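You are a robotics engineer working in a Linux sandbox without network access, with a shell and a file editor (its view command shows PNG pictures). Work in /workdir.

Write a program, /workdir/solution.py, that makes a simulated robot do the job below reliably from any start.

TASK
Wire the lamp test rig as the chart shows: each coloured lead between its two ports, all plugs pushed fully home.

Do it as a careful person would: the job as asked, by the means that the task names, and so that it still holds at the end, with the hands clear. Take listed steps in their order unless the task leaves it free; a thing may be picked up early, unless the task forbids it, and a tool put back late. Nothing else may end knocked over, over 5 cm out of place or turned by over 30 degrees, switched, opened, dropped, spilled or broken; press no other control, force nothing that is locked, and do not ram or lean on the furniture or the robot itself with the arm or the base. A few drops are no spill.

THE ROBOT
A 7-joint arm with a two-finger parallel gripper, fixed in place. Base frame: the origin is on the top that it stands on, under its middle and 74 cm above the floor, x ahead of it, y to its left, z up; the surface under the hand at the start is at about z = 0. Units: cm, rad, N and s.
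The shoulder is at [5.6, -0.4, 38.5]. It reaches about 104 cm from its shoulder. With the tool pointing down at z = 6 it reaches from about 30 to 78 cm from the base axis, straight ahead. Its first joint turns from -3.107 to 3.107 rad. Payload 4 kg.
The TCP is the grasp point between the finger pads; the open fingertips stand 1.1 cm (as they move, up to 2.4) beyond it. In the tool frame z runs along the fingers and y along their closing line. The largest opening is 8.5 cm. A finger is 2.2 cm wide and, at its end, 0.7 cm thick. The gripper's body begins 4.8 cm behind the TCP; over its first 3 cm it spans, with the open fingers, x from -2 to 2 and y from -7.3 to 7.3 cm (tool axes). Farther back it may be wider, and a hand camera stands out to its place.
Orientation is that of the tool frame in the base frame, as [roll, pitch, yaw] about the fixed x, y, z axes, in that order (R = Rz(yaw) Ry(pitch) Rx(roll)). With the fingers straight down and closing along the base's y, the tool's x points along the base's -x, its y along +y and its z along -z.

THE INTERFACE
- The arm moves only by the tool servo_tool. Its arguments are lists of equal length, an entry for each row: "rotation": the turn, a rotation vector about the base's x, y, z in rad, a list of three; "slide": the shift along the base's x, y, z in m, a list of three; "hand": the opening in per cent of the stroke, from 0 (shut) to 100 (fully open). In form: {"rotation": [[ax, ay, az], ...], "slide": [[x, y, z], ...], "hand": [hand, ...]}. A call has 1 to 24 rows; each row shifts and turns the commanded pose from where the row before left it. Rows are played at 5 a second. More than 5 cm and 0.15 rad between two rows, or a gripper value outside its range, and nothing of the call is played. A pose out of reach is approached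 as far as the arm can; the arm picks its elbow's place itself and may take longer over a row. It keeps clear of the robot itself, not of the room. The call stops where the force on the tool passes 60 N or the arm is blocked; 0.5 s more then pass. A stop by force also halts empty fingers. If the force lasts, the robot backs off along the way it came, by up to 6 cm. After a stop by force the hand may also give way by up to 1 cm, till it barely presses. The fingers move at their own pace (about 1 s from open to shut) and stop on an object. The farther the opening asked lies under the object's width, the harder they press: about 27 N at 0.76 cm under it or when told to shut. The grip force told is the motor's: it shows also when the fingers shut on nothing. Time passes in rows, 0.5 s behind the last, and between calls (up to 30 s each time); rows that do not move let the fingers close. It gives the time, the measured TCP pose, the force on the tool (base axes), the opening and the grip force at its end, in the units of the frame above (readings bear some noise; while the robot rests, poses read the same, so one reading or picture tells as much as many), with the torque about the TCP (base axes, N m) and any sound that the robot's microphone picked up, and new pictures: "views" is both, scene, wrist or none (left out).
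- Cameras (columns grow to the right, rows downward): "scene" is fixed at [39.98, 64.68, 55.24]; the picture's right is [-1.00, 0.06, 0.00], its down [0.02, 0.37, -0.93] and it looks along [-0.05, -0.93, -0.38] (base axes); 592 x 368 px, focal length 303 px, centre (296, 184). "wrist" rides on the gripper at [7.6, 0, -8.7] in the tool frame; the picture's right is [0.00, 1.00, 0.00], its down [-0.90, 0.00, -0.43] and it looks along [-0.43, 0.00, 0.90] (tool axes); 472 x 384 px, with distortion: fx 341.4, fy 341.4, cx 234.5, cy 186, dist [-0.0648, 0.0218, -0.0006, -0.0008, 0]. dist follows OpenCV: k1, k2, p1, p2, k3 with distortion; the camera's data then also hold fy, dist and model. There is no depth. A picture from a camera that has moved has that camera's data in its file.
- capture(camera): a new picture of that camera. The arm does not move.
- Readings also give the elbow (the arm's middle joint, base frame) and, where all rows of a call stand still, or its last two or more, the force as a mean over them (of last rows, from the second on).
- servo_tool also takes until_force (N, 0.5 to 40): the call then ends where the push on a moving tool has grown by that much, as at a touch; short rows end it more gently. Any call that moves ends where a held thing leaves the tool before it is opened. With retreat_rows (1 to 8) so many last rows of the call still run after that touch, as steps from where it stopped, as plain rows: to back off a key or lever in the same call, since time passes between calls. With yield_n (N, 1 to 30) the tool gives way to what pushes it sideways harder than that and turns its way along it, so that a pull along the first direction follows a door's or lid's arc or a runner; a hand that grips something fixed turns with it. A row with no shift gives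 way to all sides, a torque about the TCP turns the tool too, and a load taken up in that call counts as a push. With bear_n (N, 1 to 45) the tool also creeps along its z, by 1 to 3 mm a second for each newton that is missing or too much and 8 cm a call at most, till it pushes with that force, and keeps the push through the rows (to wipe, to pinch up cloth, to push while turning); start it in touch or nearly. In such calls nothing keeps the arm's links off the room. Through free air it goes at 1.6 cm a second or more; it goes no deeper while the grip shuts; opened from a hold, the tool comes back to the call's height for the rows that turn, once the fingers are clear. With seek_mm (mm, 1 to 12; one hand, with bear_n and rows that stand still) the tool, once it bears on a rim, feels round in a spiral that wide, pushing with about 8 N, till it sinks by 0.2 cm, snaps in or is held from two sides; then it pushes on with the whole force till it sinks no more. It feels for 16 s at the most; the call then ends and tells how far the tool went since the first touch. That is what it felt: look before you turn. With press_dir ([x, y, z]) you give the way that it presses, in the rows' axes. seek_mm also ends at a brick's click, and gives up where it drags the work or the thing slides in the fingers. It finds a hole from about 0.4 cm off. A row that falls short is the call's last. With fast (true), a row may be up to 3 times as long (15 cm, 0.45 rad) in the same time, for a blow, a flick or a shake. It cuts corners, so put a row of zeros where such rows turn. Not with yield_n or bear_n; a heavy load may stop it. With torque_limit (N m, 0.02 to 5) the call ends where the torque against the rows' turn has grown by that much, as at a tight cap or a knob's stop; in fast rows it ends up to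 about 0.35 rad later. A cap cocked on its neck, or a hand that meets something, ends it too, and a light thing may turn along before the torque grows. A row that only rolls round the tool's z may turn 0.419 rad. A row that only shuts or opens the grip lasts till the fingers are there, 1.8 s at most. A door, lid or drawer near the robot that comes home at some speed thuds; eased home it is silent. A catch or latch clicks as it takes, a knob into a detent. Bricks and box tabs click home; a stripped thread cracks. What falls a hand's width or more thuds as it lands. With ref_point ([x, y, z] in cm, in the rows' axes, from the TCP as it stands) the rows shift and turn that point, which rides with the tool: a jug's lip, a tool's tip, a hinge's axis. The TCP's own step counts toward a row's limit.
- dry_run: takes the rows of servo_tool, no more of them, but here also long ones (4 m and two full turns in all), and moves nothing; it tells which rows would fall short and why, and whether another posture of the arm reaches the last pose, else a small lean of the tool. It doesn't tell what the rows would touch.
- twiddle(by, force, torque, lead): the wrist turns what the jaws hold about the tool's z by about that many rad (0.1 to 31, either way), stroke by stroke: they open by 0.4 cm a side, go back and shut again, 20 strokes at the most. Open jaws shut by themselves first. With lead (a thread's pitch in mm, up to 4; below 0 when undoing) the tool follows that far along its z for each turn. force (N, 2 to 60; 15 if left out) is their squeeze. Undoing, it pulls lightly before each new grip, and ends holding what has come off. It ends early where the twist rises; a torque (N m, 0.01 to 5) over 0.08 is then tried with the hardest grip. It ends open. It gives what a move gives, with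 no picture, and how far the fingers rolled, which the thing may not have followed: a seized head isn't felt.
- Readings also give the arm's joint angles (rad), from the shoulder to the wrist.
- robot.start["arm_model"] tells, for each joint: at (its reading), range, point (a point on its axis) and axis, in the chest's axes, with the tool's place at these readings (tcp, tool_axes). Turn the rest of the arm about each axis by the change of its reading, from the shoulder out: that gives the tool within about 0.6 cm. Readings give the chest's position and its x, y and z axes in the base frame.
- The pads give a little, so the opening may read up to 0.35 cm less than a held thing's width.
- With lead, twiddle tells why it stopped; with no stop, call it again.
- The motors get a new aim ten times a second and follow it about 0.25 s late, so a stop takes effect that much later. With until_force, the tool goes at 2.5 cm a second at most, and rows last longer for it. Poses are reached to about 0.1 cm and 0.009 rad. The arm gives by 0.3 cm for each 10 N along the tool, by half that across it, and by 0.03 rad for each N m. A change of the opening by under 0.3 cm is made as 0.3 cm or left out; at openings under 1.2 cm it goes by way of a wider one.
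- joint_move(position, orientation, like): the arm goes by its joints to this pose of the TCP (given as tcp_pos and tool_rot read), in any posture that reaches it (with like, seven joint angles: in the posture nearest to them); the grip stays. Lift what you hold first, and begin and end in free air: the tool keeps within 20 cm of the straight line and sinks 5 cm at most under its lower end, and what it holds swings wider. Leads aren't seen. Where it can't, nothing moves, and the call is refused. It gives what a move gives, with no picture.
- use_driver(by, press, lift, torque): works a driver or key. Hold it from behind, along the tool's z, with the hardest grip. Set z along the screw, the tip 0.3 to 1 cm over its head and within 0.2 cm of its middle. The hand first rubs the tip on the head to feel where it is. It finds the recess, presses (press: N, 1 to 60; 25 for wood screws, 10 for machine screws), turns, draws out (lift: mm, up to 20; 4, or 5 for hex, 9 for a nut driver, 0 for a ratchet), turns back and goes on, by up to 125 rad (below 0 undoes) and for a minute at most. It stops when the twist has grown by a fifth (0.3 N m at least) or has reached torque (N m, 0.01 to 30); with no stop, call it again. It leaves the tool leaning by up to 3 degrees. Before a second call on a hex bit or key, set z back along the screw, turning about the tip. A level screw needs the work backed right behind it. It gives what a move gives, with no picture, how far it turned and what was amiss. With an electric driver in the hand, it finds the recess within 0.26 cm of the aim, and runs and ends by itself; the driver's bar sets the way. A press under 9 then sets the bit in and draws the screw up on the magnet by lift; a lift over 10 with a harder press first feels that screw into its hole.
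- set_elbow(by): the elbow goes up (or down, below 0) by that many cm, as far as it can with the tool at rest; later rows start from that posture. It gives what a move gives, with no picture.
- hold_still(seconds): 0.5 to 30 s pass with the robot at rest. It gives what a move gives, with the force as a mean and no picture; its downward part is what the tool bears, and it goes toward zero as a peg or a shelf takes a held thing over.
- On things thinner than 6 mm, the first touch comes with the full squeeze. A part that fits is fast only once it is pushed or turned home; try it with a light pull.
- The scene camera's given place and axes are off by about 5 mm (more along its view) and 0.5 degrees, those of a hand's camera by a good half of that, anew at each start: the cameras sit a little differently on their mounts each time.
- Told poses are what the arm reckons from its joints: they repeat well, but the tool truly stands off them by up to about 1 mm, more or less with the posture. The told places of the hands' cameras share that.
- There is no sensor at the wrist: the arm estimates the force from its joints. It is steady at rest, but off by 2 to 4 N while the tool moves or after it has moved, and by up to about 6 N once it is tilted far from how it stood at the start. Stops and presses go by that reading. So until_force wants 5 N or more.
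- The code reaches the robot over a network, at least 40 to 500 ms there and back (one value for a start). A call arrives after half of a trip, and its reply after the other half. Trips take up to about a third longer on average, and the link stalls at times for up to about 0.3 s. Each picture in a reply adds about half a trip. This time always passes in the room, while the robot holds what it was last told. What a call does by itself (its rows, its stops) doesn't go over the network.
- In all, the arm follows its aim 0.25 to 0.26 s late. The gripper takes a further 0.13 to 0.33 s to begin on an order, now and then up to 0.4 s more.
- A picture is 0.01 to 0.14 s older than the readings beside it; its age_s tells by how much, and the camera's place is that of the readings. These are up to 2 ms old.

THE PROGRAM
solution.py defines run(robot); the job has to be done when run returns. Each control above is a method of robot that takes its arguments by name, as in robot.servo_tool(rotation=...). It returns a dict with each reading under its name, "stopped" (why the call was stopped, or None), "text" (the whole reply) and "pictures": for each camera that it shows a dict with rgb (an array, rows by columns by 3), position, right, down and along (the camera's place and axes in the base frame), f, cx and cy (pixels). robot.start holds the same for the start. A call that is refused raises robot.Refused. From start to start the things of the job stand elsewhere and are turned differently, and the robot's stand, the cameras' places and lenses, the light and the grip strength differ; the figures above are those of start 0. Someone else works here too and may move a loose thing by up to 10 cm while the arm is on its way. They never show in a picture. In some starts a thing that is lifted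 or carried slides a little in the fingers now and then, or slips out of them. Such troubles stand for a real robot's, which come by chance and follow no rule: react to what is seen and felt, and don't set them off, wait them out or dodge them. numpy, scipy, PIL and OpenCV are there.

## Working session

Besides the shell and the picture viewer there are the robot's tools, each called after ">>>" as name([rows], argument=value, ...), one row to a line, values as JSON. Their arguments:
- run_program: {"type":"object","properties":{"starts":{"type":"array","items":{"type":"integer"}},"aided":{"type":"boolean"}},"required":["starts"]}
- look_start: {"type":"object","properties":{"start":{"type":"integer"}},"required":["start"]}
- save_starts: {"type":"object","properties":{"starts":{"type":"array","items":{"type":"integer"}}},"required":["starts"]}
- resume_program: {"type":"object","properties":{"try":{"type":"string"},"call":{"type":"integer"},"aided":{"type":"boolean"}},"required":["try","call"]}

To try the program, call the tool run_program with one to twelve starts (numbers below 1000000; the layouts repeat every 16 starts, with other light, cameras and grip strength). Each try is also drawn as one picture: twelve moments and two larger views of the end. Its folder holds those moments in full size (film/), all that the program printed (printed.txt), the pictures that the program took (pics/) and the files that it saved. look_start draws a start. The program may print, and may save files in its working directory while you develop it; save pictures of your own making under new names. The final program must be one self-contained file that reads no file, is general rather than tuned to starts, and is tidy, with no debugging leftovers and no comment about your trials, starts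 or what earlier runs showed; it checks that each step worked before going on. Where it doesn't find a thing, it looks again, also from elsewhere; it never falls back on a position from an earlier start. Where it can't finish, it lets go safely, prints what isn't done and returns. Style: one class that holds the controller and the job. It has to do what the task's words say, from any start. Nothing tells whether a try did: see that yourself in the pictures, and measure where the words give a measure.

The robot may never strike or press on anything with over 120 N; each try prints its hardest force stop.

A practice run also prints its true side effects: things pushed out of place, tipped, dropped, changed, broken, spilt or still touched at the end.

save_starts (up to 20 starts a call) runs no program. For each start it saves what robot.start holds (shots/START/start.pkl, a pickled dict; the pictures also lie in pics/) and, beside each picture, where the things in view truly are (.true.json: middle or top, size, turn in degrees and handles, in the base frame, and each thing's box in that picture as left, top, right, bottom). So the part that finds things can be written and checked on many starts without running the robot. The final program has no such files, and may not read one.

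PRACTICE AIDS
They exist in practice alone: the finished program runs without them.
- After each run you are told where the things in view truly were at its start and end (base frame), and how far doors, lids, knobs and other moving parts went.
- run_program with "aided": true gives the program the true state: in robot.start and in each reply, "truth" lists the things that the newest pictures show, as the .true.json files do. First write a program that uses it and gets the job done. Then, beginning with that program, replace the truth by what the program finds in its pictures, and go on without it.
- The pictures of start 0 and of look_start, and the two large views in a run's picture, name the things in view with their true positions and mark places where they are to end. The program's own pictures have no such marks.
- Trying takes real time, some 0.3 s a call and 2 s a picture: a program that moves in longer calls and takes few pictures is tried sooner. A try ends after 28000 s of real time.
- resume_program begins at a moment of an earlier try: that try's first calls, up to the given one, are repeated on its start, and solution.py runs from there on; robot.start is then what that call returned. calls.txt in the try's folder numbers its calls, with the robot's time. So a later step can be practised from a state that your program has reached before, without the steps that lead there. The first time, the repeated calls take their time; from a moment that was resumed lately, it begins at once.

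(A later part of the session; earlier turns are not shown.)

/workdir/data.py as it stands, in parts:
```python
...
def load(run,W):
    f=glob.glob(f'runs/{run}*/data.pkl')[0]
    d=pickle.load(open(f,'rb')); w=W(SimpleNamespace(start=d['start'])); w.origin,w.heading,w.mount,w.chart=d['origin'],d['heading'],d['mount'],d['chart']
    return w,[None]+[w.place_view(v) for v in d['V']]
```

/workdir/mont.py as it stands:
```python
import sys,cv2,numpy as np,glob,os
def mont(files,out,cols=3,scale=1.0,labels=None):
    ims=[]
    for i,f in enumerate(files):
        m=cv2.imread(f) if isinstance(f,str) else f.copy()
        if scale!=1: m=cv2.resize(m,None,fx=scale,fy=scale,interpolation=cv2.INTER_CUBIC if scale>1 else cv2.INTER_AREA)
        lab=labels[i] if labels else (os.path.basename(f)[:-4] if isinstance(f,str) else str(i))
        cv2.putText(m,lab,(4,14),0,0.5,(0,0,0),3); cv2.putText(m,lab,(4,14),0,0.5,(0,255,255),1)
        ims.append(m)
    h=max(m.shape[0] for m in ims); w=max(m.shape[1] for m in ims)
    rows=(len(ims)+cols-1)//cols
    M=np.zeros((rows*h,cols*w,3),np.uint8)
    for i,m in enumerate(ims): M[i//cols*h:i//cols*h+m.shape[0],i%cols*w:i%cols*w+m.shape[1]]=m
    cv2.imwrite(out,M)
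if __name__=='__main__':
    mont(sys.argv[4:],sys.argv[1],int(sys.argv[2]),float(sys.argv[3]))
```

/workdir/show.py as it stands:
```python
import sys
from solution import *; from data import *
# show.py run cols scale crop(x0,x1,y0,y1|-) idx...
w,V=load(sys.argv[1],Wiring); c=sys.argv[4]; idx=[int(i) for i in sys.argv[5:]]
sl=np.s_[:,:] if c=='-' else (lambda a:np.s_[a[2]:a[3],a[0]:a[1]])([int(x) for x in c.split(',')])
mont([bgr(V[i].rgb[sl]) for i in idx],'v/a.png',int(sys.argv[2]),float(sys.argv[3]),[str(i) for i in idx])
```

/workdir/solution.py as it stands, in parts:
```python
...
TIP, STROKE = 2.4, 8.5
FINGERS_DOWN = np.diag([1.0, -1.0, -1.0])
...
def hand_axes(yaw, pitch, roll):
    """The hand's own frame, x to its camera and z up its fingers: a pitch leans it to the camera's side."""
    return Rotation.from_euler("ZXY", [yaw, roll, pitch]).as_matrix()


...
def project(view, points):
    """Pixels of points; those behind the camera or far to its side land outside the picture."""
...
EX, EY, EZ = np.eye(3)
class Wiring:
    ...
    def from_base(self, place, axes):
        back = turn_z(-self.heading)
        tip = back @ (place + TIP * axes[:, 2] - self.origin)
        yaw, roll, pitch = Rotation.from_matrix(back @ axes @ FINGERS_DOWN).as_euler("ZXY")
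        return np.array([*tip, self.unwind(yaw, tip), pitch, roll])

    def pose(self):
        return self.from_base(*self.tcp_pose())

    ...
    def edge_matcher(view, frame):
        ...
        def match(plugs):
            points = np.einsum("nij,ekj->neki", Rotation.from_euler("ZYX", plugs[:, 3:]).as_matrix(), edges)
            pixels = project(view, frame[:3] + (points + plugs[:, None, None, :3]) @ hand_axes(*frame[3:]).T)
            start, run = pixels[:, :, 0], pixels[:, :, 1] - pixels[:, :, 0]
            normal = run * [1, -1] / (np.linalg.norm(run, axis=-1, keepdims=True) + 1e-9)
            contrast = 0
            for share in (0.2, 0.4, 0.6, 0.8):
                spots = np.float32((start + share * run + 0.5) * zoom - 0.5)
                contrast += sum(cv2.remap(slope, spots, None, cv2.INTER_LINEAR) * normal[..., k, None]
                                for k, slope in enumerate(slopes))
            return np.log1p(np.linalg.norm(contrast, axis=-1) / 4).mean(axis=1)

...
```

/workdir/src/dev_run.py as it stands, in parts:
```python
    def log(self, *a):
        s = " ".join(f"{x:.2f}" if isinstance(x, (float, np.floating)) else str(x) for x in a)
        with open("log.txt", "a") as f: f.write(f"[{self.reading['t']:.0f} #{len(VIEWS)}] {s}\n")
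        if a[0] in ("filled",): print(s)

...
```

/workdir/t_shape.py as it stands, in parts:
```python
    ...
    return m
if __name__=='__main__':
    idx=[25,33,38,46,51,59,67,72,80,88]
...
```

View /workdir/runs/017_start0/film.png

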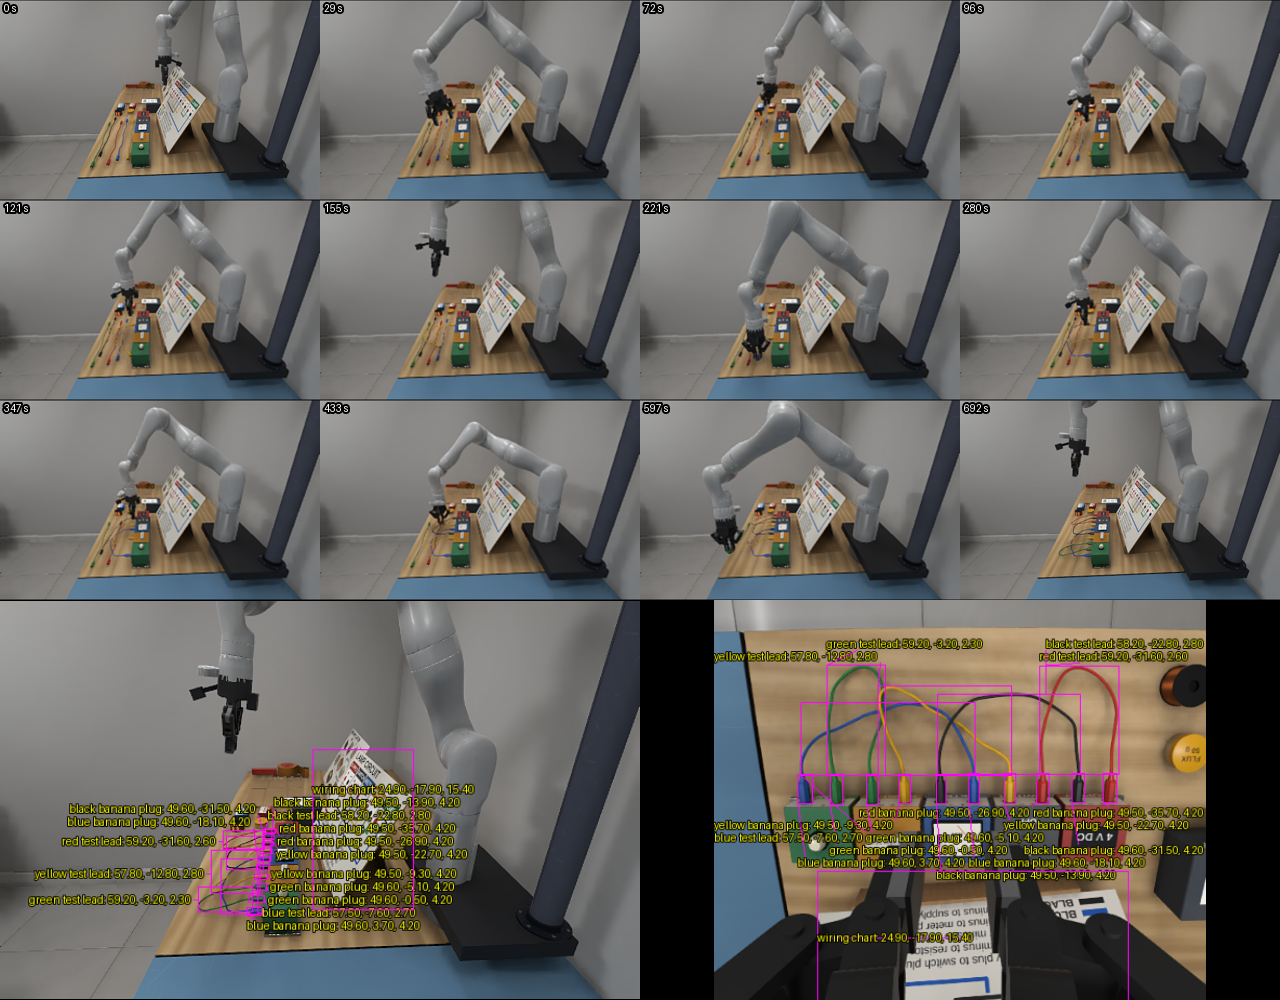

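>>> run_program(starts=[1,4,7,15], aided=true)

```text
start 1: the program ran to its end; ended at 691 s after 314 calls; force stops 0; side effects: none; picture: runs/018_start1/film.png
truly, at the start (base frame, cm): red test lead middle [16.4, 60.0, 0.3]; red banana plug middle [29.2, 47.1, 0.7], turned 57.0 degrees; red banana plug middle [3.5, 72.8, 0.7], turned 51.0 degrees; yellow test lead middle [9.8, 56.2, 0.3]; yellow banana plug middle [22.2, 43.0, 0.7], turned -128.0 degrees; yellow banana plug middle [-2.6, 69.5, 0.7], turned 10.0 degrees; green test lead middle [22.0, 65.8, 0.3]; green banana plug middle [34.9, 53.0, 0.7], turned 23.0 degrees; green banana plug middle [9.0, 78.5, 0.7], turned -6.0 degrees; blue test lead middle [19.2, 52.5, 0.3]; blue banana plug middle [31.1, 38.9, 0.7], turned -128.0 degrees; blue banana plug middle [7.3, 66.2, 0.7], turned -129.0 degrees; black test lead middle [22.9, 60.0, 0.3]; black banana plug middle [35.9, 47.3, 0.7], turned 23.0 degrees; black banana plug middle [9.9, 72.7, 0.7], turned -6.0 degrees; copper wire reel middle [41.3, 40.7, 1.6], turned 135.0 degrees
truly, at the end (base frame, cm): red test lead middle [28.9, 47.8, 2.3]; red banana plug middle [24.9, 38.1, 4.2], turned -50.0 degrees; red banana plug middle [18.7, 44.3, 4.2], turned 135.0 degrees; yellow test lead middle [18.1, 57.7, 2.2]; yellow banana plug middle [15.7, 47.3, 4.2], turned -47.0 degrees; yellow banana plug middle [6.2, 56.7, 4.2], turned 135.0 degrees; green test lead middle [8.9, 67.7, 2.4]; green banana plug middle [3.3, 59.7, 4.2], turned -34.0 degrees; green banana plug middle [0.0, 63.0, 4.2], turned -86.0 degrees; blue test lead middle [10.9, 61.9, 2.9]; blue banana plug middle [12.5, 50.5, 4.2], turned -77.0 degrees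; blue banana plug middle [-2.9, 66.0, 4.2], turned 135.0 degrees; black test lead middle [22.1, 53.0, 2.6]; black banana plug middle [22.0, 41.1, 4.2], turned -72.0 degrees; black banana plug middle [9.5, 53.5, 4.2], turned 131.0 degrees; wiring chart middle [-6.4, 35.4, 15.4], turned 131.0 degrees
filled {4: 'blue', 9: 'blue', 3: 'yellow', 6: 'yellow', 1: 'black', 5: 'black', 0: 'red', 2: 'red', 8: 'green', 7: 'green'}

start 4: the program ran to its end; ended at 719 s after 331 calls; force stops 0; side effects: none; picture: runs/018_start4/film.png
truly, at the start (base frame, cm): red test lead middle [54.6, 30.8, 0.4]; red banana plug middle [58.5, 13.2, 0.7], turned 33.0 degrees; red banana plug middle [54.0, 48.9, 0.7], turned -166.0 degrees; yellow test lead middle [47.9, 31.3, 0.4]; yellow banana plug middle [53.8, 14.5, 1.0], turned -14.0 degrees; yellow banana plug middle [46.4, 49.3, 0.7], turned -174.0 degrees; green test lead middle [62.1, 29.8, 0.3]; green banana plug middle [61.5, 11.7, 0.7], turned -26.0 degrees; green banana plug middle [62.6, 47.9, 0.7], turned -49.0 degrees; blue test lead middle [48.9, 23.8, 0.3]; blue banana plug middle [46.4, 5.8, 0.7], turned -167.0 degrees; blue banana plug middle [51.5, 41.7, 0.7], turned -154.0 degrees; black test lead middle [55.2, 23.9, 0.3]; black banana plug middle [52.9, 6.0, 0.7], turned -29.0 degrees; black banana plug middle [57.7, 41.9, 0.7], turned -32.0 degrees; wiring chart middle [20.1, 31.8, 15.4], turned 82.0 degrees
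truly, at the end (base frame, cm): red test lead middle [53.3, 14.7, 2.3]; red banana plug middle [44.6, 9.3, 4.2], turned -103.0 degrees; red banana plug middle [44.6, 18.1, 4.2], turned 71.0 degrees; yellow test lead middle [51.4, 26.2, 3.2]; yellow banana plug middle [44.7, 22.3, 4.2], turned 105.0 degrees; yellow banana plug middle [44.6, 35.7, 4.2], turned 88.0 degrees; green test lead middle [54.2, 41.8, 2.3]; green banana plug middle [44.6, 39.9, 4.2], turned 116.0 degrees; green banana plug middle [44.6, 44.5, 4.2], turned 86.0 degrees; blue test lead middle [52.2, 38.8, 2.3]; blue banana plug middle [44.6, 26.9, 4.2], turned 91.0 degrees; blue banana plug middle [44.6, 48.7, 4.2], turned 62.0 degrees; black test lead middle [52.3, 20.8, 2.3]; black banana plug middle [44.6, 13.5, 4.2], turned -117.0 degrees; black banana plug middle [44.6, 31.1, 4.2], turned 62.0 degrees; wiring chart middle [20.1, 31.8, 15.4], turned 82.0 degrees
filled {3: 'yellow', 6: 'yellow', 9: 'blue', 4: 'blue', 1: 'black', 5: 'black', 0: 'red', 2: 'red', 8: 'green', 7: 'green'}

start 7: the program ran to its end; ended at 623 s after 257 calls; force stops 0; side effects: none; picture: runs/018_start7/film.png
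truly, at the start (base frame, cm): red test lead middle [14.2, 59.0, 0.3]; red banana plug middle [32.3, 59.0, 0.7], turned 102.0 degrees; red banana plug middle [-3.9, 59.0, 0.7], turned 96.0 degrees; yellow test lead middle [19.3, 51.2, 0.3]; yellow banana plug middle [37.4, 50.3, 0.7], turned -83.0 degrees; yellow banana plug middle [1.2, 52.1, 0.7], turned 54.0 degrees; green test lead middle [13.0, 65.9, 0.3]; green banana plug middle [31.1, 66.1, 0.7], turned 68.0 degrees; blue test lead middle [13.9, 55.1, 0.3]; blue banana plug middle [32.0, 55.1, 0.7], turned -79.0 degrees; blue banana plug middle [-4.3, 55.2, 0.7], turned -80.0 degrees; black test lead middle [17.7, 62.1, 0.3]; black banana plug middle [35.9, 62.1, 0.7], turned 65.0 degrees; black banana plug middle [-0.5, 62.1, 0.7], turned 37.0 degrees; wiring chart middle [18.0, 30.3, 15.4], turned 180.0 degrees; address label middle [52.5, 40.5, 7.5], turned 180.0 degrees
truly, at the end (base frame, cm): red test lead middle [31.5, 59.2, 2.4]; red banana plug middle [35.7, 49.6, 4.2], turned -71.0 degrees; red banana plug middle [26.9, 49.6, 4.2], turned -180.0 degrees; yellow test lead middle [15.5, 57.4, 3.7]; yellow banana plug middle [22.7, 49.6, 4.2], turned -148.0 degrees; yellow banana plug middle [9.3, 49.6, 4.2], turned 1.0 degrees; green test lead middle [3.3, 59.2, 2.3]; green banana plug middle [5.1, 49.6, 4.2], turned 51.0 degrees; green banana plug middle [0.5, 49.6, 4.2], turned 139.0 degrees; blue test lead middle [7.7, 57.2, 2.2]; blue banana plug middle [18.1, 49.6, 4.2], turned -5.0 degrees; blue banana plug middle [-3.7, 49.6, 4.2], turned 8.0 degrees; black test lead middle [21.8, 58.3, 2.9]; black banana plug middle [31.5, 49.6, 4.2], turned -2.0 degrees; black banana plug middle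 [13.9, 49.6, 4.2], turned 129.0 degrees; wiring chart middle [18.0, 30.3, 15.4], turned 180.0 degrees
filled {6: 'yellow', 3: 'yellow', 9: 'blue', 4: 'blue', 1: 'black', 5: 'black', 0: 'red', 2: 'red', 8: 'green', 7: 'green'}

start 15: the program ran to its end; ended at 1180 s after 461 calls; force stops 0; side effects: none; picture: runs/018_start15/film.png
truly, at the start (base frame, cm): red test lead middle [18.0, 45.1, 0.3]; red banana plug middle [30.4, 31.9, 0.7], turned -5.0 degrees; red banana plug middle [4.9, 57.7, 0.7], turned 17.0 degrees; yellow test lead middle [12.6, 53.6, 0.3]; yellow banana plug middle [25.9, 41.2, 0.7], turned -105.0 degrees; yellow banana plug middle [-0.8, 65.7, 0.7], turned 44.0 degrees; green test lead middle [24.3, 62.9, 0.3]; green banana plug middle [36.5, 49.5, 0.7], turned 20.0 degrees; green banana plug middle [12.0, 76.2, 0.7], turned -9.0 degrees; blue test lead middle [15.3, 58.8, 0.3]; blue banana plug middle [27.8, 45.8, 0.7], turned -125.0 degrees; blue banana plug middle [2.7, 71.9, 0.7], turned -126.0 degrees; black test lead middle [21.9, 58.3, 0.3]; black banana plug middle [34.7, 45.4, 0.7], turned 22.0 degrees; black banana plug middle [9.1, 71.1, 0.7], turned -7.0 degrees; address label middle [30.4, 19.8, 7.5], turned 135.0 degrees
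truly, at the end (base frame, cm): red test lead middle [27.1, 46.9, 2.9]; red banana plug middle [25.0, 38.2, 4.2], turned 136.0 degrees; red banana plug middle [18.7, 44.4, 4.2], turned 135.0 degrees; yellow test lead middle [17.5, 55.0, 2.6]; yellow banana plug middle [15.8, 47.3, 4.2], turned -57.0 degrees; yellow banana plug middle [6.2, 56.7, 4.2], turned -27.0 degrees; green test lead middle [10.5, 65.4, 4.0]; green banana plug middle [3.3, 59.8, 4.2], turned 135.0 degrees; green banana plug middle [0.1, 63.0, 4.2], turned -48.0 degrees; blue test lead middle [10.1, 63.8, 2.0]; blue banana plug middle [12.5, 50.5, 4.2], turned -91.0 degrees; black test lead middle [21.4, 55.3, 1.4]; black banana plug middle [21.9, 41.1, 4.2], turned 135.0 degrees; black banana plug middle [15.2, 71.8, 0.7], turned -153.0 degrees; wiring chart middle [-9.9, 36.2, 15.4], turned 137.0 degrees; copper wire reel middle [41.3, 40.7, 1.6], turned 135.0 degrees
filled {0: 'red', 2: 'red', 3: 'yellow', 6: 'yellow', 9: 'blue', 4: 'blue', 7: 'green', 8: 'green', 1: 'black'}
```

```bash
cd /workdir && for f in runs/018*/log.txt; do echo $f; grep -v -e refine -e touch -e "^\S* \S* 6:" -e " grip " $f | cut -c1-150 | grep -v "   held .*score [23]" | tr -s ' ' | head -70; done | head -150
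```

```text
runs/018_start1/log.txt
[28 #9] chart True cal True [ 0.06 -0.13 0.44 -0.01 -0. 0. ]
[35 #11] == yellow 6 [ 3.83 21.68 0.65] -1.58 0.89
[35 #11] grasp [ 0. 0. 0.2 -0.21 2.3 0.08] -0.04
[49 #13] park [ 7.5 18.25 0. -1.29 0. 0. ]
[67 #15] == blue 4 [ 6.05 -23.28 0.65] 1.52 0.88
[67 #15] grasp [0.45 0. 0.04 0. 2.3 0.1 ] 0.51
[108 #18] HOME [-1.42 0.01 0.05 -0. 0. -0. ] [2.6, 3.2, -0.6]
[122 #20] == blue 9 [ 6.75 13.06 0.65] -1.39 0.89
[122 #20] grasp [ 0.45 0. 0.04 -0.04 2.3 0.1 ] 0.43
[158 #23] HOME [-1.31 -0. 0.1 -0.01 0. -0. ] [2.0, 1.5, 2.1]
[171 #25] == yellow 3 [ 3.61 -14.19 0.65] 1.00 0.83
[171 #25] grasp [0.45 0. 0.12 0.16 1.9 0.1 ] 0.16
[205 #28] HOME [-1.3 -0. 0.09 0.01 -0. -0. ] [2.0, 1.9, 1.8]
[218 #30] == yellow 6 [ 8.76 18.63 0.65] -1.19 0.86
[218 #30] pull [12.96 0.89 0.2 ] 16 [14.26 -5.52 1.35]
[248 #33] == yellow 6 [ 9.76 12.31 0.65] -1.26 0.70
[248 #33] grasp [0.45 0. 0.04 0. 2.3 0.43] 0.18
[268 #35] STOP stopped in row 11: the force on the tool changed by as much as was asked; the commanded po [ 5.05 8.13 7.29 -0.11 0.1 0.02] [-3
[268 #35] not plugged stopped in row 11: the force on the tool changed by as much as was asked; the commanded pose now lies on the row's line, as far 
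[286 #37] == yellow 6 [ 9.74 12.22 0.65] -1.21 0.88
[286 #37] grasp [0.45 0. 0.04 0. 2.3 0.43] 0.18
[322 #40] HOME [-1.36 0.01 0.14 -0. -0. -0. ] [1.8, 0.4, 2.4]
[335 #42] == black 1 [ 15.35 -20.56 0.65] 1.56 0.88
[335 #42] grasp [0.45 0. 0.04 0. 2.3 0.1 ] 0.51
[371 #45] HOME [-1.45 -0.02 0.02 0. 0. -0.01] [0.8, 2.1, 0.2]
[384 #47] == black 5 [14.94 12.33 0.65] -1.49 0.88
[384 #47] grasp [0.45 0. 0.04 0. 2.3 0.1 ] 0.51
[422 #50] HOME [-1.42 -0. 0.07 0.01 -0. -0. ] [2.9, 2.8, 1.6]
[435 #52] == red 0 [ 10.53 -16.07 0.65] 1.61 0.82
[435 #52] grasp [0.45 0. 0.04 0. 2.3 0.1 ] 0.51
[444 #53] STOP stopped in row 8: the force on the tool changed by as much as was asked; the commanded pos [ 10.47 -15.55 0.47 1.61 0.04 0. 
[469 #55] HOME [-1.4 -0.01 0.06 -0. 0. 0. ] [1.2, 1.5, 1.2]
[482 #57] == red 2 [11.41 8.91 0.65] -1.36 0.79
[482 #57] grasp [0.45 0. 0.04 0. 2.3 0.43] 0.18
[522 #60] HOME [-1.37 0.06 0.11 0. -0. 0. ] [0.0, 4.2, 1.5]
[535 #62] == green 8 [18.46 19.84 0.65] -1.54 0.88
[535 #62] grasp [ 0. 0. 0.4 -0. 2.3 0.08] 0.15
[546 #63] take failed 6.10 None
[556 #65] == green 8 [18.5 19.84 0.65] -1.54 0.88
[556 #65] grasp [0. 0. 0.2 0.14 2.3 0.08] 0.10
[568 #67] park [12.5 13.25 0. -1.46 0. 0. ]
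[588 #69] == green 8 [12.34 13.39 0.65] -1.36 0.88
[588 #69] grasp [0.45 0. 0.04 0. 2.3 0.1 ] 0.51
[626 #72] HOME [-1.45 0.02 0.09 -0.01 -0. 0. ] [-0.1, 3.7, -0.5]
[638 #74] == green 7 [ 18.21 -11.65 0.65] 1.76 0.87
[638 #74] grasp [0.45 0. 0.04 0. 2.3 0.1 ] 0.51
[682 #77] HOME [-1.45 0.03 0. -0. 0.01 0.01] [-0.2, 4.9, -0.2]
[691 #78] filled {4: 'blue', 9: 'blue', 3: 'yellow', 6: 'yellow', 1: 'black', 5: 'black', 0: 'red', 2: 'red', 8: 'green', 7: 'green'}
runs/018_start15/log.txt
[32 #9] chart True cal True [-0.05 -0.23 0.7 -0.01 -0. 0. ]
[40 #11] == red 0 [ 0.55 -27.6 0.65] 1.56 0.83
[40 #11] grasp [0.45 0. 0.04 0. 2.3 0.1 ] 0.51
[81 #14] HOME [-1.43 0.02 -0.02 0. -0. -0. ] [-1.9, 4.5, -0.1]
[96 #16] == red 2 [1.22 7.71 0.65] -1.25 0.77
[96 #16] pull [ 6.74 -5.42 0.2 ] 12 [ 14.92 -10.57 0.23]
[130 #19] == red 2 [5.88 0.54 0.65] -0.65 0.85
[130 #19] grasp [0.45 0. 0.04 0. 2.3 0.1 ] 0.51
[143 #21] park [ 7. 2.25 0. -0.65 0. 0. ]
[149 #21] STOP stopped in row 5: the force on the tool changed by as much as was asked; the commanded pos [ 7.43 2.04 0.45 -0.65 0.04 0. ] [1.
[162 #23] == red 2 [7.23 2.49 0.65] -0.65 0.88
[162 #23] grasp [0.45 0. 0.04 0. 2.3 0.43] 0.18
[203 #26] HOME [-1.42 0.09 0.03 -0. 0. 0. ] [2.3, 4.2, -1.2]
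[219 #28] == yellow 3 [ 3.99 -17.68 0.65] 1.65 0.73
[219 #28] grasp [0. 0. 0.2 0.21 2.3 0.08] -0.04
[232 #30] park [ 6.5 -14.75 0. 1.65 0. 0. ]
[253 #32] == yellow 3 [ 6.67 -15.04 0.65] 1.69 0.87
[253 #32] grasp [0.45 0. 0.04 0. 1.9 0.1 ] 0.51
[263 #33] STOP stopped in row 8: the force on the tool changed by as much as was asked; the commanded pos [ 6.62 -14.46 0.63 1.68 0.04 -0.0
[281 #35] STOP stopped in row 7: the force on the tool changed by as much as was asked; the commanded pos [ 3.18 -6.59 4.12 0.03 0.05 0.01] [-0
[294 #35] HOME [-1.33 0.1 0.09 -0. 0. -0. ] [-0.2, 5.0, 1.2]
[309 #37] == yellow 6 [ 2.75 18.71 0.65] -1.43 0.88
[309 #37] pull [4.74 4.47 0.2 ] 12 [12. -1.38 0. ]
[331 #38] STOP stopped in row 5: the force on the tool changed by as much as was asked; the commanded pos [12.04 -1.33 0.41 -1.14 0. -0. ] [0.
[344 #40] == yellow 6 [ 5.42 11.7 0.65] -0.78 0.89
[344 #40] grasp [0.45 0. 0.04 0. 2.3 0.1 ] 0.51
[372 #43] STOP stopped in row 8: the force on the tool changed by as much as was asked; the commanded pos [ 3.08 6.79 3.7 0.01 0.04 -0. ] [0.
[385 #43] HOME [-1.32 0.06 0.17 -0. -0. 0. ] [1.6, 0.7, 2.2]
[400 #45] == blue 9 [ 9.28 19.92 0.65] -1.56 0.89
[400 #45] grasp [0.45 0. 0.04 0. 2.3 0.1 ] 0.51
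[442 #48] HOME [-1.49 0.09 0. -0. 0. 0.01] [2.1, 4.3, 0.4]
[457 #50] == blue 4 [10.2 -9.62 0.65] 1.41 0.74
[457 #50] grasp [-1.2 0. 0. -0. 2.3 0.08] 0.57
[468 #52] park [ 7.5 -2.75 0. 1.41 0. 0. ]
[492 #54] == blue 4 [ 7.32 -3.13 0.65] 0.98 0.83
[492 #54] grasp [ 1.7 0. 0. -0. 2.3 0.46] 0.19
[502 #56] held [ 0.19 0.14 0.04 -0. -0.56 -0.12] score 1.92 usual 1.27 err [ 2.3 -0.04 -0.32] tilt 32.1 vs 0
[502 #56] park [ 9. -1.75 0. 0.98 0. 0. ]
[510 #56] STOP stopped in row 7: the force on the tool changed by as much as was asked; the commanded pos [10.03 -0.32 0.5 0.98 0. 0. ] [0.
[523 #58] == blue 4 [ 8.94 -1.99 0.65] 0.87 0.72
[523 #58] grasp [ 1.7 0. 0. -0. 2.3 0.46] 0.19
[534 #60] held [-1.28 -0.11 0.66 0.03 0. 0. ] score 1.79 usual 1.35 err [ 0.55 -0.12 0.43] tilt -0.1 vs -2
[534 #60] park [7.5 0.25 0. 0.87 0. 0. ]
[553 #62] == blue 4 [7.43 0.03 0.65] 0.61 0.89
[553 #62] grasp [0.45 0. 0.04 0. 2.3 0.1 ] 0.51
[590 #65] HOME [-1.4 -0.05 0.03 0. 0. -0.01] [4.0, 0.8, -1.0]
[604 #67] == black 1 [ 13.6 -21.2 0.65] 1.60 0.88
[604 #67] grasp [0.45 0. 0.04 0. 2.3 0.1 ] 0.51
[629 #70] held [-0.31 -0.07 0.35 0.01 0.12 -0. ] score 1.95 usual 1.27 err [-0. -0.09 -0.19] tilt -9.2 vs 0
[629 #70] not plugged None 1.28
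[638 #70] STOP stopped in row 8: the force on the tool changed by as much as was asked; the commanded pos [ 13.11 -20.45 1.37 1.6 0.04 0. 
[654 #72] == black 1 [ 11.53 -19.07 0.65] 1.93 0.65
[654 #72] grasp [-1.2 0. 0. -0. 2.3 0.08] 0.57
[666 #74] held [-1.98 0.03 1.99 0.06 0.48 -0.42] score 1.49 usual 1.12 err [-3.43 0.02 1.3 ] tilt -27.4 vs 13
[666 #74] park [ 13. -21.75 0. 1.93 0. 0. ]
[688 #76] == black 1 [ 12.93 -21.46 0.65] 1.91 0.80
[688 #76] grasp [0.45 0. 0.04 0. 2.3 0.1 ] 0.51
[712 #79] held [-0.44 -0.06 0.15 0. 0.15 0.04] score 1.89 usual 1.24 err [-0.08 -0.05 -0.38] tilt -11.3 vs 1
[712 #79] not plugged None 1.28
[721 #79] STOP stopped in row 9: the force on the tool changed by as much as was asked; the commanded pos [ 12.54 -20.98 0.52 1.9 0.04 0.0
[732 #79] STOP stopped in row 5: the held thing left the tool; the commanded pose is now the measured one [ 11.81 -15.42 18.56 1.4 -0.01 -0.0
[736 #81] == green 7 [ 17.45 -19.52 0.65] 1.56 0.88
[736 #81] grasp [0.45 0. 0.04 0. 2.3 0.1 ] 0.51
[786 #84] HOME [-1.44 0.03 0.03 -0. -0. -0. ] [1.1, 3.7, -2.1]
[802 #86] == green 8 [19.34 22.11 0.65] -0.99 0.89
[802 #86] grasp [0. 0. 0. 0.35 2.3 0.08] -0.08
[814 #88] park [11.5 14.25 0. -0.99 0. 0. ]
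[836 #90] == green 8 [11.56 14.29 0.65] -0.73 0.84
[836 #90] grasp [0.45 0. 0.04 0. 2.3 0.43] 0.18
[849 #92] park [11.5 12.25 0. -0.73 0. 0. ]
runs/018_start4/log.txt
[28 #9] chart True cal True [-0.2 -0.11 0.15 -0. 0. -0. ]
[35 #11] == yellow 3 [ 10.2 -14.18 0.65] 2.13 0.85
[35 #11] grasp [0.45 0. 0.04 0. 2.3 0.43] 0.18
[70 #14] HOME [-1.45 0.02 0.05 0. 0. -0. ] [2.9, 0.6, -0.3]
[84 #16] == yellow 6 [ 2.94 21.46 0.65] -1.15 0.89
[84 #16] grasp [ 1.2 0. 0.2 -0.21 1.8 0.08] 0.02
[96 #18] park [ 7.5 17.25 0. -1.15 0. 0. ]
[115 #20] == yellow 6 [ 7.42 17.29 0.65] -1.00 0.88
[115 #20] grasp [0.45 0. 0.04 0. 2.3 0.1 ] 0.51
[143 #23] STOP stopped in row 8: the force on the tool changed by as much as was asked; the commanded pos [2.89 6.68 3.53 0. 0.08 0. ] [1.4, 0.6
[154 #23] HOME [-1.32 0.08 0.1 0. 0. 0. ] [0.7, 1.8, 2.7]
[166 #25] == blue 9 [ 7.96 12.47 0.65] -1.67 0.89
[166 #25] grasp [0.45 0. 0.04 0. 2.3 0.1 ] 0.51
[203 #28] HOME [-1.43 -0.01 0.07 -0. 0. -0. ] [2.9, -0.9, 2.9]
[217 #30] == blue 4 [ 6.69 -8.35 0.65] 1.28 0.82
[217 #30] grasp [ 0. 0. -0.2 0.14 1.8 0.08] 0.13
[226 #32] park [10.5 -6.75 0. 1.28 0. 0. ]
[244 #34] == blue 4 [10.73 -6.79 0.65] 1.28 0.78
[244 #34] grasp [-1.2 0. 0. -0. 2.3 0.46] 0.19
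[254 #36] park [ 7.5 -2.75 0. 1.28 0. 0. ]
[273 #38] == blue 4 [ 7.57 -3.05 0.65] 1.09 0.71
[273 #38] pull [14.48 15.27 0.2 ] 18 [12.35 19.73 1.7 ]
[302 #41] == blue 4 [8.91 0.2 0.65] 0.98 0.88
[302 #41] grasp [0.45 0. 0.04 0. 2.3 0.43] 0.18
[335 #44] HOME [-1.32 0.02 0.07 0. -0. -0. ] [2.8, -1.3, 0.5]
[348 #46] == black 1 [ 9.43 -22.81 0.65] 1.47 0.86
[348 #46] grasp [0.45 0. 0.04 0. 2.3 0.1 ] 0.51
[385 #49] HOME [-1.45 -0.04 0.02 -0. 0. 0. ] [3.5, -1.5, 3.0]
[398 #51] == black 5 [15.84 11.53 0.65] -1.86 0.88
```

```bash
cd /workdir && cat > lg.sh <<'E'
#!/bin/bash
# lg.sh runprefix_start [from-time]
f=$(ls runs/$1/log.txt); awk -v t=${2:-0} '{x=substr($1,2)+0; if(x>=t)print}' $f | grep -v -e refine -e touch -e " grip " | grep -v -P "^\S+ \S+ 6:.*snap" | tr -s ' ' | sed 's/the force on the tool changed by as much as was asked[^[]*/force /; s/\[ /[/g; s/ \]/]/g' | cut -c1-130
E
chmod +x lg.sh; ./lg.sh 018_start15 800; sed -i "s#runs/{run}\*/data.pkl#runs/{run}/data.pkl#" data.py; python show.py 018_start15 7 2.5 170,300,160,340 21 69 70 79 56 92 74
```

```text
[802 #86] == green 8 [19.34 22.11 0.65] -0.99 0.89
[802 #86] grasp [0. 0. 0. 0.35 2.3 0.08] -0.08
[814 #88] held [0.24 0.07 0.05 0.01 0.01 -0.04] score 2.22 usual 1.28 err [0.26 0.11 0.] tilt -0.1 vs 0
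[814 #88] park [11.5 14.25 0. -0.99 0. 0.]
[836 #90] == green 8 [11.56 14.29 0.65] -0.73 0.84
[836 #90] grasp [0.45 0. 0.04 0. 2.3 0.43] 0.18
[849 #92] held [-0.07 0.01 0.53 -0. -0.12 0.04] score 2.18 usual 1.37 err [0.35 0.05 0.28] tilt 5.0 vs 4
[849 #92] park [11.5 12.25 0. -0.73 0. 0.]
[868 #94] == green 8 [12. 12.45 0.65] -0.73 0.83
[868 #94] grasp [0.45 0. 0.04 0. 2.3 0.43] 0.18
[880 #96] held [-0.16 0.04 0.23 0. -0.06 0.02] score 2.28 usual 1.39 err [0.24 0.01 0.03] tilt 1.6 vs 2
[891 #97] held [-0.16 -0.05 0.29 -0.01 -0.07 0.03] score 2.43 usual 1.29 err [0.27 -0.11 0.07] tilt 0.6 vs 0
[908 #97] HOME [-1.35 0.07 0.1 -0. -0. 0.01] [0.5, 2.5, -1.2]
[923 #99] == black 1 [19.26 -3.04 0.65] 0.74 0.74
[923 #99] grasp [0.45 0. 0.04 0. 2.3 0.1] 0.51
[934 #101] held [-0.13 -0.09 0.02 -0.04 0.07 0.03] score 2.30 usual 1.34 err [-0.74 -0.14 -0.46] tilt -6.1 vs 0
[934 #101] park [17.5 -1.75 0. 0.74 0. 0.]
[953 #103] == black 1 [18.11 -1.64 0.65] -2.30 0.88
[953 #103] grasp [0.75 0. -0.06 0.04 2.3 0.1] 0.41
[967 #105] held [-0.31 0.1 0.74 -0.01 0.04 -0.08] score 2.19 usual 1.18 err [0.32 0.1 0.23] tilt 1.4 vs 0
[984 #106] held [-0.42 -0.07 0.49 -0.01 0.07 -0.01] score 2.53 usual 1.28 err [0.23 -0.1 0.07] tilt -2.0 vs -1
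[993 #106] 6:3/0.21 8:4/0.27 11:6/0.33 [-0.33 0.03 0.08 -0. -0. 0.] [1.8, 6.0, 2.4]
[995 #106] MISS [-0.29 0.04 0.08 -0. 0. 0.] [1.2, 1.7, 1.2]
[997 #107] held [-0.4 -0.07 0.51 -0.01 0.07 -0.01] score 2.46 usual 1.26 err [0.23 -0.1 0.08] tilt 0.2 vs 1
[1006 #107] 6:4/0.09 8:4/0.09 11:7/0.17 [-0.17 0.02 0.17 -0. 0. -0.] [4.3, 5.6, 5.7]
[1008 #107] MISS [-0.12 0.01 0.17 -0. 0. -0.] [1.1, 1.0, 3.7]
[1010 #108] held [-0.45 -0.04 0.43 -0.01 0.09 -0.02] score 2.37 usual 1.23 err [0.18 0.01 0.03] tilt -0.9 vs 0
[1026 #108] 6:3/0.30 8:6/0.41 11:9/0.51 14:8/0.83 17:10/0.92 20:12/0.97 22:14/1.05 24:16/1.05 [-1.05 0.02 -0.08 -0.01 -0. -0.] [8.
[1028 #108] MISS [-1.02 0.04 -0.09 -0. -0. -0.] [-1.3, 0.9, -2.7]
[1028 #108] not plugged None 1.28
[1055 #110] == black 1 [17.53 -4.38 0.65] -1.88 0.88
[1055 #110] grasp [0.45 0. 0.04 0. 2.3 0.1] 0.51
[1069 #112] held [-0.54 0.1 0.06 0. 0.05 -0.] score 2.12 usual 1.22 err [-0.17 0.09 -0.42] tilt -5.1 vs 0
[1069 #112] park [15.5 -4.75 0. -1.73 0. 0.]
[1089 #114] == black 1 [15.9 -4.72 0.65] -1.64 0.88
[1089 #114] grasp [0.45 0. 0.04 0. 2.3 0.1] 0.51
[1103 #116] held [-0.02 0.07 0.71 0.01 -0.06 -0.02] score 2.19 usual 1.30 err [0.27 0.11 0.13] tilt 0.7 vs 0
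[1117 #117] held [-0.16 -0.06 0.49 -0.01 -0.03 0.] score 2.51 usual 1.30 err [0.16 -0.05 0.02] tilt -1.4 vs -1
[1135 #117] HOME [-1.42 0.05 -0.03 -0. 0. -0.] [1.4, 3.3, -0.6]
[1149 #119] == black 5 [13.33 13.04 0.65] -1.77 0.80
[1149 #119] grasp [0.45 0. 0.04 0. 1.9 0.1] 0.51
[1163 #121] held [-1.74 0.08 1.6 -0.03 -0.73 -0.39] score 2.18 usual 1.31 err [-1.42 0.1 0.88] tilt 39.9 vs 0
[1163 #121] park [17.5 6.25 0. -1.48 0. 0.]
[1170 #121] STOP stopped in row 8: force [15.32 8.19 2.94 -1.53 0.05 -0.03] [-5.7, -1.1, -0.8]
[1180 #121] STOP stopped in row 9: the arm was blocked; the commanded pose is now the measured one [8.79 2.77 14.21 -0.7 0.02 -0.1
[1180 #122] filled {0: 'red', 2: 'red', 3: 'yellow', 6: 'yellow', 9: 'blue', 4: 'blue', 7: 'green', 8: 'green', 1: 'black'}
```

View /workdir/v/a.png

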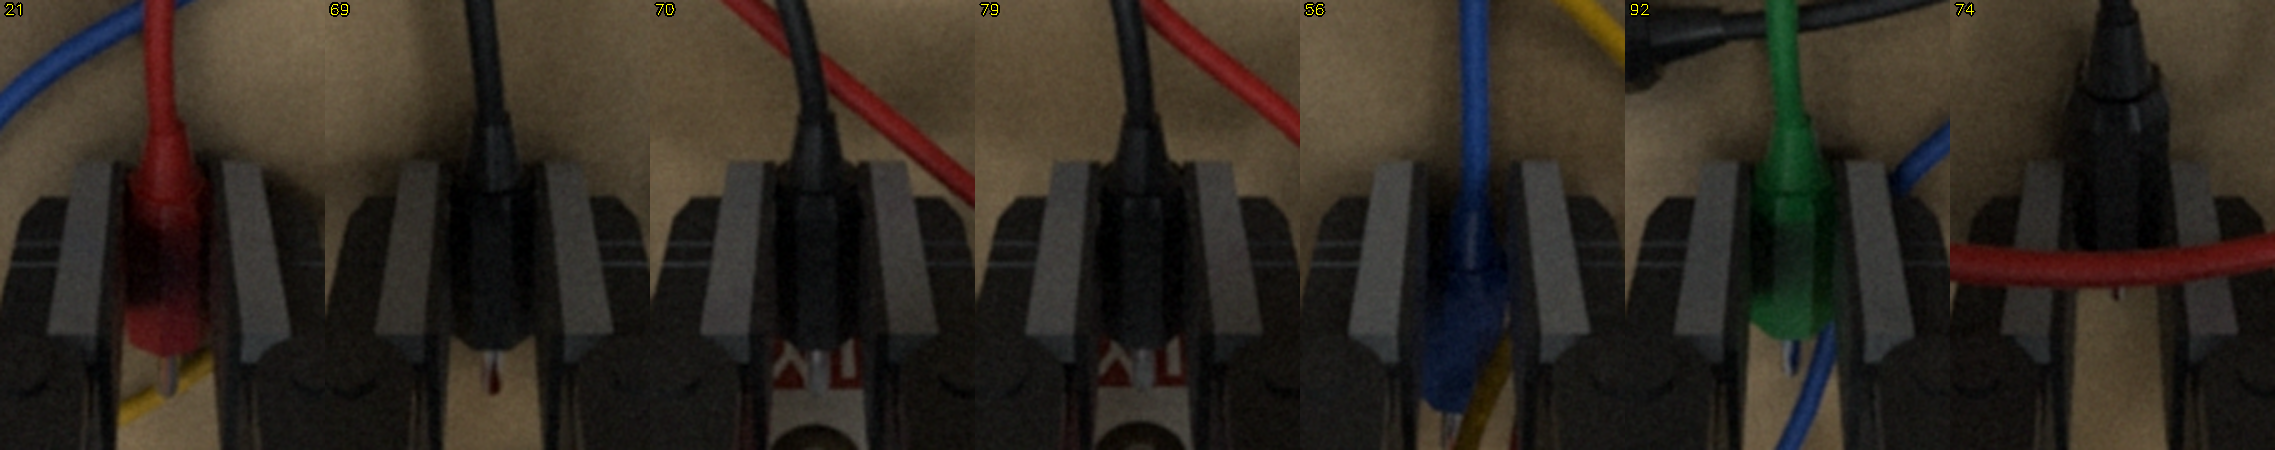

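```bash
cd /workdir && python show.py 018_start15 4 1 - 75 76 79 80 118 119 121 122
```

```text
(no output)
```

View /workdir/v/a.png

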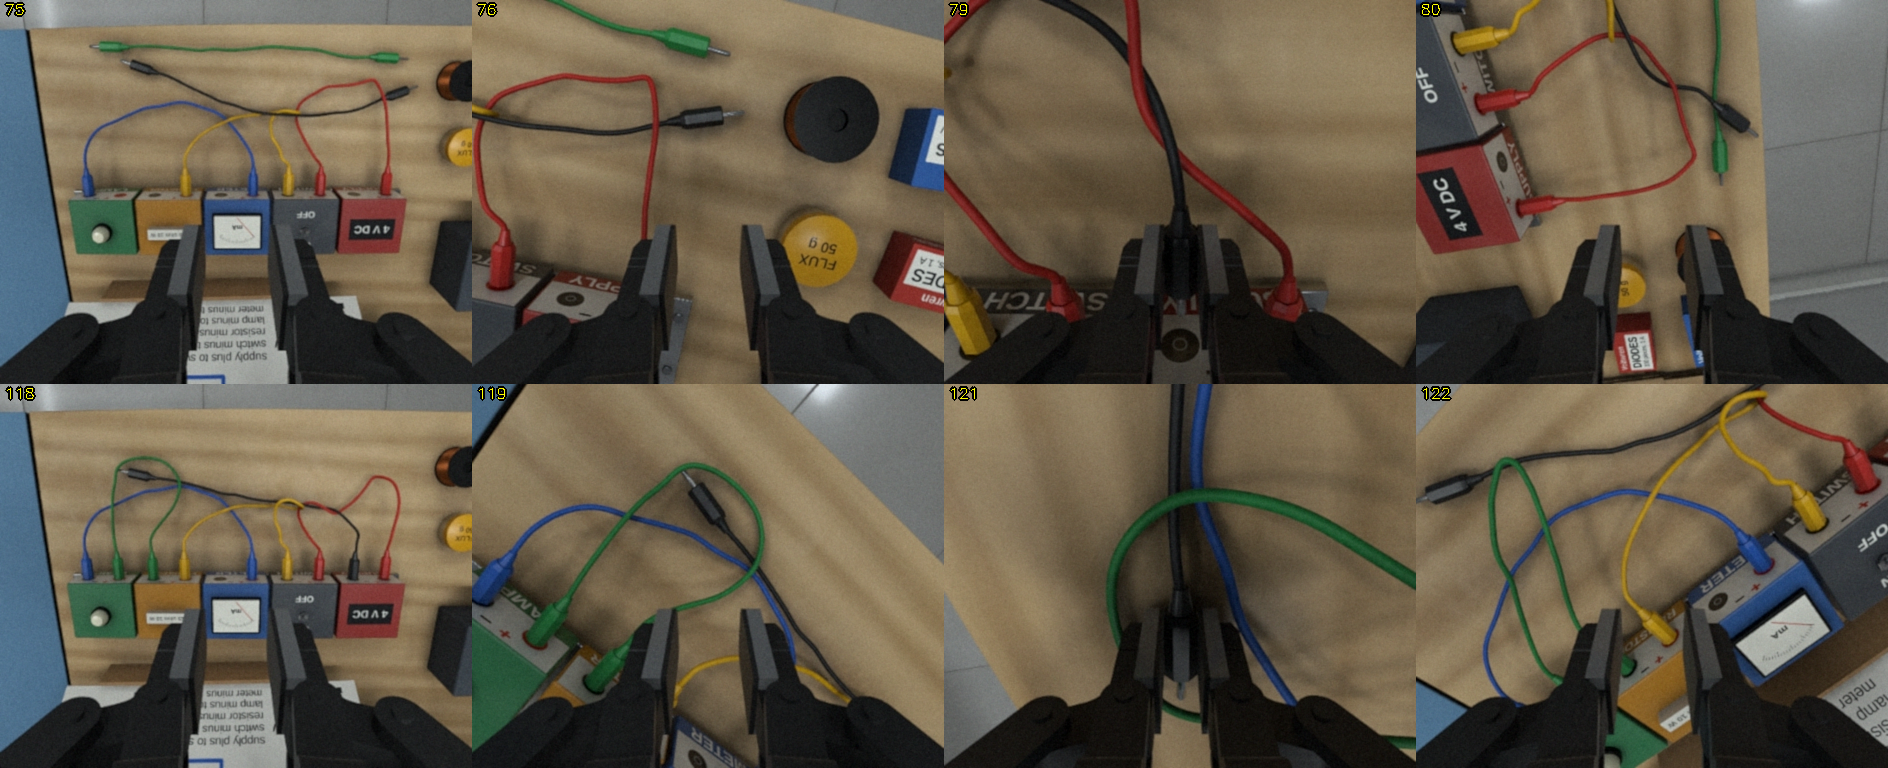

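```bash
cd /workdir && cat > mk_held.py <<'E'
import sys,re,glob,pickle
from solution import *; from data import *
D=[]
for run in sys.argv[1:]:
  for d in sorted(glob.glob(f'runs/{run}')):
    w,V=load(d[5:],Wiring); L=open(d+'/log.txt').read().splitlines(); gp=None
    for k,l in enumerate(L):
        if ' == ' in l: col=l.split()[3]
        if '   held ' not in l: continue
        i=int(re.search(r'#(\d+)',l).group(1)); v=V[i]; pose=w.from_base(*v.tcp)
        first=' grip ' in L[k-1]
        if first: gp=pose
        T=v.truth; T=T['things'] if isinstance(T,dict) else T
        place,axes=v.tcp
        P=[(FINGERS_DOWN@(axes.T@(np.array(t['centre'])-place)-TIP*EZ),t) for t in T if 'banana' in t['name']]
        if not P: continue
        p,t=min(P,key=lambda x:np.linalg.norm(x[0]))
        if np.linalg.norm(p)>3: continue
        v.truth=None
        D.append(SimpleNamespace(run=d[5:],i=i,v=v,pose=pose,gp=gp,first=first,p=p,tilt=np.radians(90-t['tilt'])+pose[4],col=col))
pickle.dump(D,open('held.pkl','wb')); print(len(D))
for d in D:
    if d.first:
        c=d.p+Rotation.from_euler('Y',-d.tilt).apply([.3,0,0]); t=d.tilt-d.pose[4]
        H=(d.pose[:3]+hand_axes(*d.pose[3:])@c)[2]
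        print(f'{H-.65*np.cos(t)-(1.35 if t>0 else 1.03)*abs(np.sin(t)):.2f}/{np.degrees(t):.0f}',end=' ')
E
python mk_held.py '017*' '018*'
```

```text
125
0.05/0 0.05/0 0.03/1 0.05/0 0.05/0 0.05/0 0.05/0 0.04/-5 0.05/0 0.05/0 0.05/0 0.05/0 0.05/0 0.05/0 0.05/0 -0.02/4 0.03/7 0.03/-1 0.05/0 0.09/-7 0.00/-2 0.05/0 0.05/0 0.05/0 0.05/0 0.05/0 0.05/0 0.03/-1 0.05/0 0.05/0 0.05/0 0.05/0 0.05/0 0.00/-2 0.05/0 0.05/0 0.03/13 0.01/2 0.05/0 0.05/0 -0.02/4 0.01/2 0.05/0 0.05/0 0.05/0 0.05/0 0.05/0 0.30/-2 0.05/0 0.11/2 0.05/0 0.05/0 0.11/2 0.05/0 0.05/0 0.03/1 0.01/2 0.08/-3 0.05/0 0.05/0 0.05/0 0.03/1 0.03/1 0.05/0 0.05/0 0.05/0 0.05/0 0.05/0 0.05/0 0.05/0 0.05/0 
```

```bash
cd /workdir && cat > t_h2.py <<'E'
import sys,pickle
from solution import *; import solution; from data import *
D=[d for d in pickle.load(open('held.pkl','rb')) if abs(d.p[0]+.6)<.9]
for d in D:
    c=d.p+Rotation.from_euler('Y',-d.tilt).apply([.3,0,0])
    if d.first and abs(d.tilt-d.pose[4])<.01: c[2]-=.05
    d.q=np.array([*c,0,-d.tilt,0])
def lines(S):
    R,xb,xr,rr,xc,rc,r2,rp,xp=S
    return [[(-1.35,R,-22.5),(-1.35,R,22.5),(-1.35,R,67.5),(-0.15,R,67.5),(xb,R,67.5)],
    [(xb,R,-22.5),(xb,R,22.5),(xb,R,67.5)],[(-1.35,R,22.5),(-0.15,R,22.5),(xb,R,22.5)],
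    [(xr,rr,-22.5),(xr,rr,22.5),(xr,rr,67.5)],[(xb,R,112.5),(xr,rr,112.5),(xr,rr-.04,135)],
    [(xc,rc,-15),(xc,rc,15),(xc,rc,50)],[(1.72,r2,97),(xc,rc,100),(xc,rc,135)],[(-1.95,rp,90),(xp+.22,rp,90)],[(xp,0.11,-45),(xp,0.11,45)]]
def edges(S):
    x,radius,angle=np.moveaxis([pair for line in lines(S) for pair in zip(line,line[1:])],-1,0)
    side=np.stack([x,radius*np.sin(np.radians(angle)),radius*np.cos(np.radians(angle))],-1)
    return np.concatenate([side,side*[1,-1,1]])
Z=3; X0,Y0=180,140
def prep(d,sig=.5):
    f=cv2.resize(d.v.rgb[Y0:370,X0:290].astype(np.float32),None,fx=Z,fy=Z,interpolation=cv2.INTER_CUBIC)
    f=cv2.GaussianBlur(f,(0,0),Z*sig); d.sl=[cv2.Sobel(f,-1,*o,scale=Z/8) for o in ((0,1),(1,0))]
SH=np.linspace(.12,.88,6)
def contrast(d,E,plugs):
    pts=np.einsum("nij,ekj->neki",Rotation.from_euler("ZYX",plugs[:,3:]).as_matrix(),E)
    px=project(d.v,d.pose[:3]+(pts+plugs[:,None,None,:3])@hand_axes(*d.pose[3:]).T)-[X0,Y0]
    st,run=px[:,:,0],px[:,:,1]-px[:,:,0]; n=run*[1,-1]/(np.linalg.norm(run,axis=-1,keepdims=True)+1e-9); c=0
    for s in SH:
        sp=np.float32((st+s*run+.5)*Z-.5); c=c+sum(cv2.remap(sl,sp,None,cv2.INTER_LINEAR)*n[...,k,None] for k,sl in enumerate(d.sl))
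    return np.linalg.norm(c,axis=-1)/len(SH)
def cem(f,m,sd,it=8,n=200):
    r=np.random.default_rng(0); P=m+r.normal(size=(2*n,6))*sd
    for _ in range(it):
        b=P[np.argsort(-f(P))[:n//7]]; m=b.mean(0); P=r.multivariate_normal(m,1.8*np.cov(b.T),n)
    return m
S=np.array([.66,1.03,1.38,.56,2.27,.26,.33,.19,-2.91])
if __name__=='__main__':
    for d in D: prep(d); d.e=d.q.copy()
    sc=lambda d,E,P:np.log1p(contrast(d,E,P)).mean(1)
    for it in range(3):
        E=edges(S)
        for d in D:
            d.e=cem(lambda P:sc(d,E,P)-.02*(((P[:,2]-d.q[2])/.02)**2+((P[:,4]-d.q[4])/.005)**2),d.e,[.08,.05,.02,.005,.005,.08],6,140)
        for k in range(len(S)):
            c=S[k]+np.arange(-.04,.041,.01)
            S[k]=c[np.argmax([sum(sc(d,E2,d.e[None])[0] for d in D) for E2 in [edges(np.r_[S[:k],x,S[k+1:]]) for x in c]])]
        print(np.round(S,3),np.mean([d.e-d.q for d in D],0),np.std([d.e-d.q for d in D],0))
    E=edges(S); C=np.array([contrast(d,E,d.e[None])[0] for d in D]); n=len(E)//2
    print(np.median(C,0)[:n]); print(np.percentile(C,15,axis=0)[:n])
    for r in sorted({d.run for d in D}):
        for first in (True,False): print(r,first,np.mean([d.e-d.q for d in D if d.run==r and d.first==first],0))
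E
time python t_h2.py
```

```text
[ 0.66  1.04  1.38  0.57  2.28  0.26  0.33  0.19 -2.93] [ 0.09  0.02  0.   -0.    0.   -0.01] [0.09 0.08 0.   0.01 0.   0.07]
[ 0.67  1.05  1.38  0.56  2.28  0.26  0.33  0.19 -2.93] [ 0.08  0.01  0.   -0.    0.   -0.01] [0.09 0.08 0.   0.01 0.   0.08]
[ 0.67  1.06  1.38  0.56  2.28  0.26  0.33  0.19 -2.93] [ 0.08  0.01  0.   -0.    0.   -0.01] [0.09 0.08 0.   0.01 0.   0.08]
[18.61 22.1   7.01  8.8   5.31  3.76  8.41 12.17 10.9   7.34  9.41 14.39 19.99  9.45 19.13 17.   17.77 17.8 ]
[12.84 10.3   4.19  5.68  2.73  1.4   4.37  8.42  4.68  3.73  4.82  4.9  11.97  4.56 10.79  8.04  8.    8.96]
017_start0 True [ 0.11  0.02 -0.   -0.   -0.   -0.04]
017_start0 False [-0.01  0.08  0.    0.    0.   -0.01]
018_start1 True [ 0.07 -0.03  0.    0.    0.   -0.  ]
018_start1 False [ 0.04  0.05  0.   -0.    0.    0.01]
018_start15 True [ 0.1  0.   0.   0.   0.  -0. ]
018_start15 False [ 0.19 -0.08 -0.   -0.   -0.   -0.  ]
018_start4 True [ 0.1  -0.    0.   -0.    0.   -0.02]
018_start4 False [ 0.04  0.04  0.    0.    0.   -0.02]
018_start7 True [ 0.07 -0.03  0.    0.    0.   -0.02]
018_start7 False [ 0.05  0.15 -0.   -0.   -0.   -0.  ]
real	0m13.628s
user	0m13.263s
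sys	0m0.580s
```

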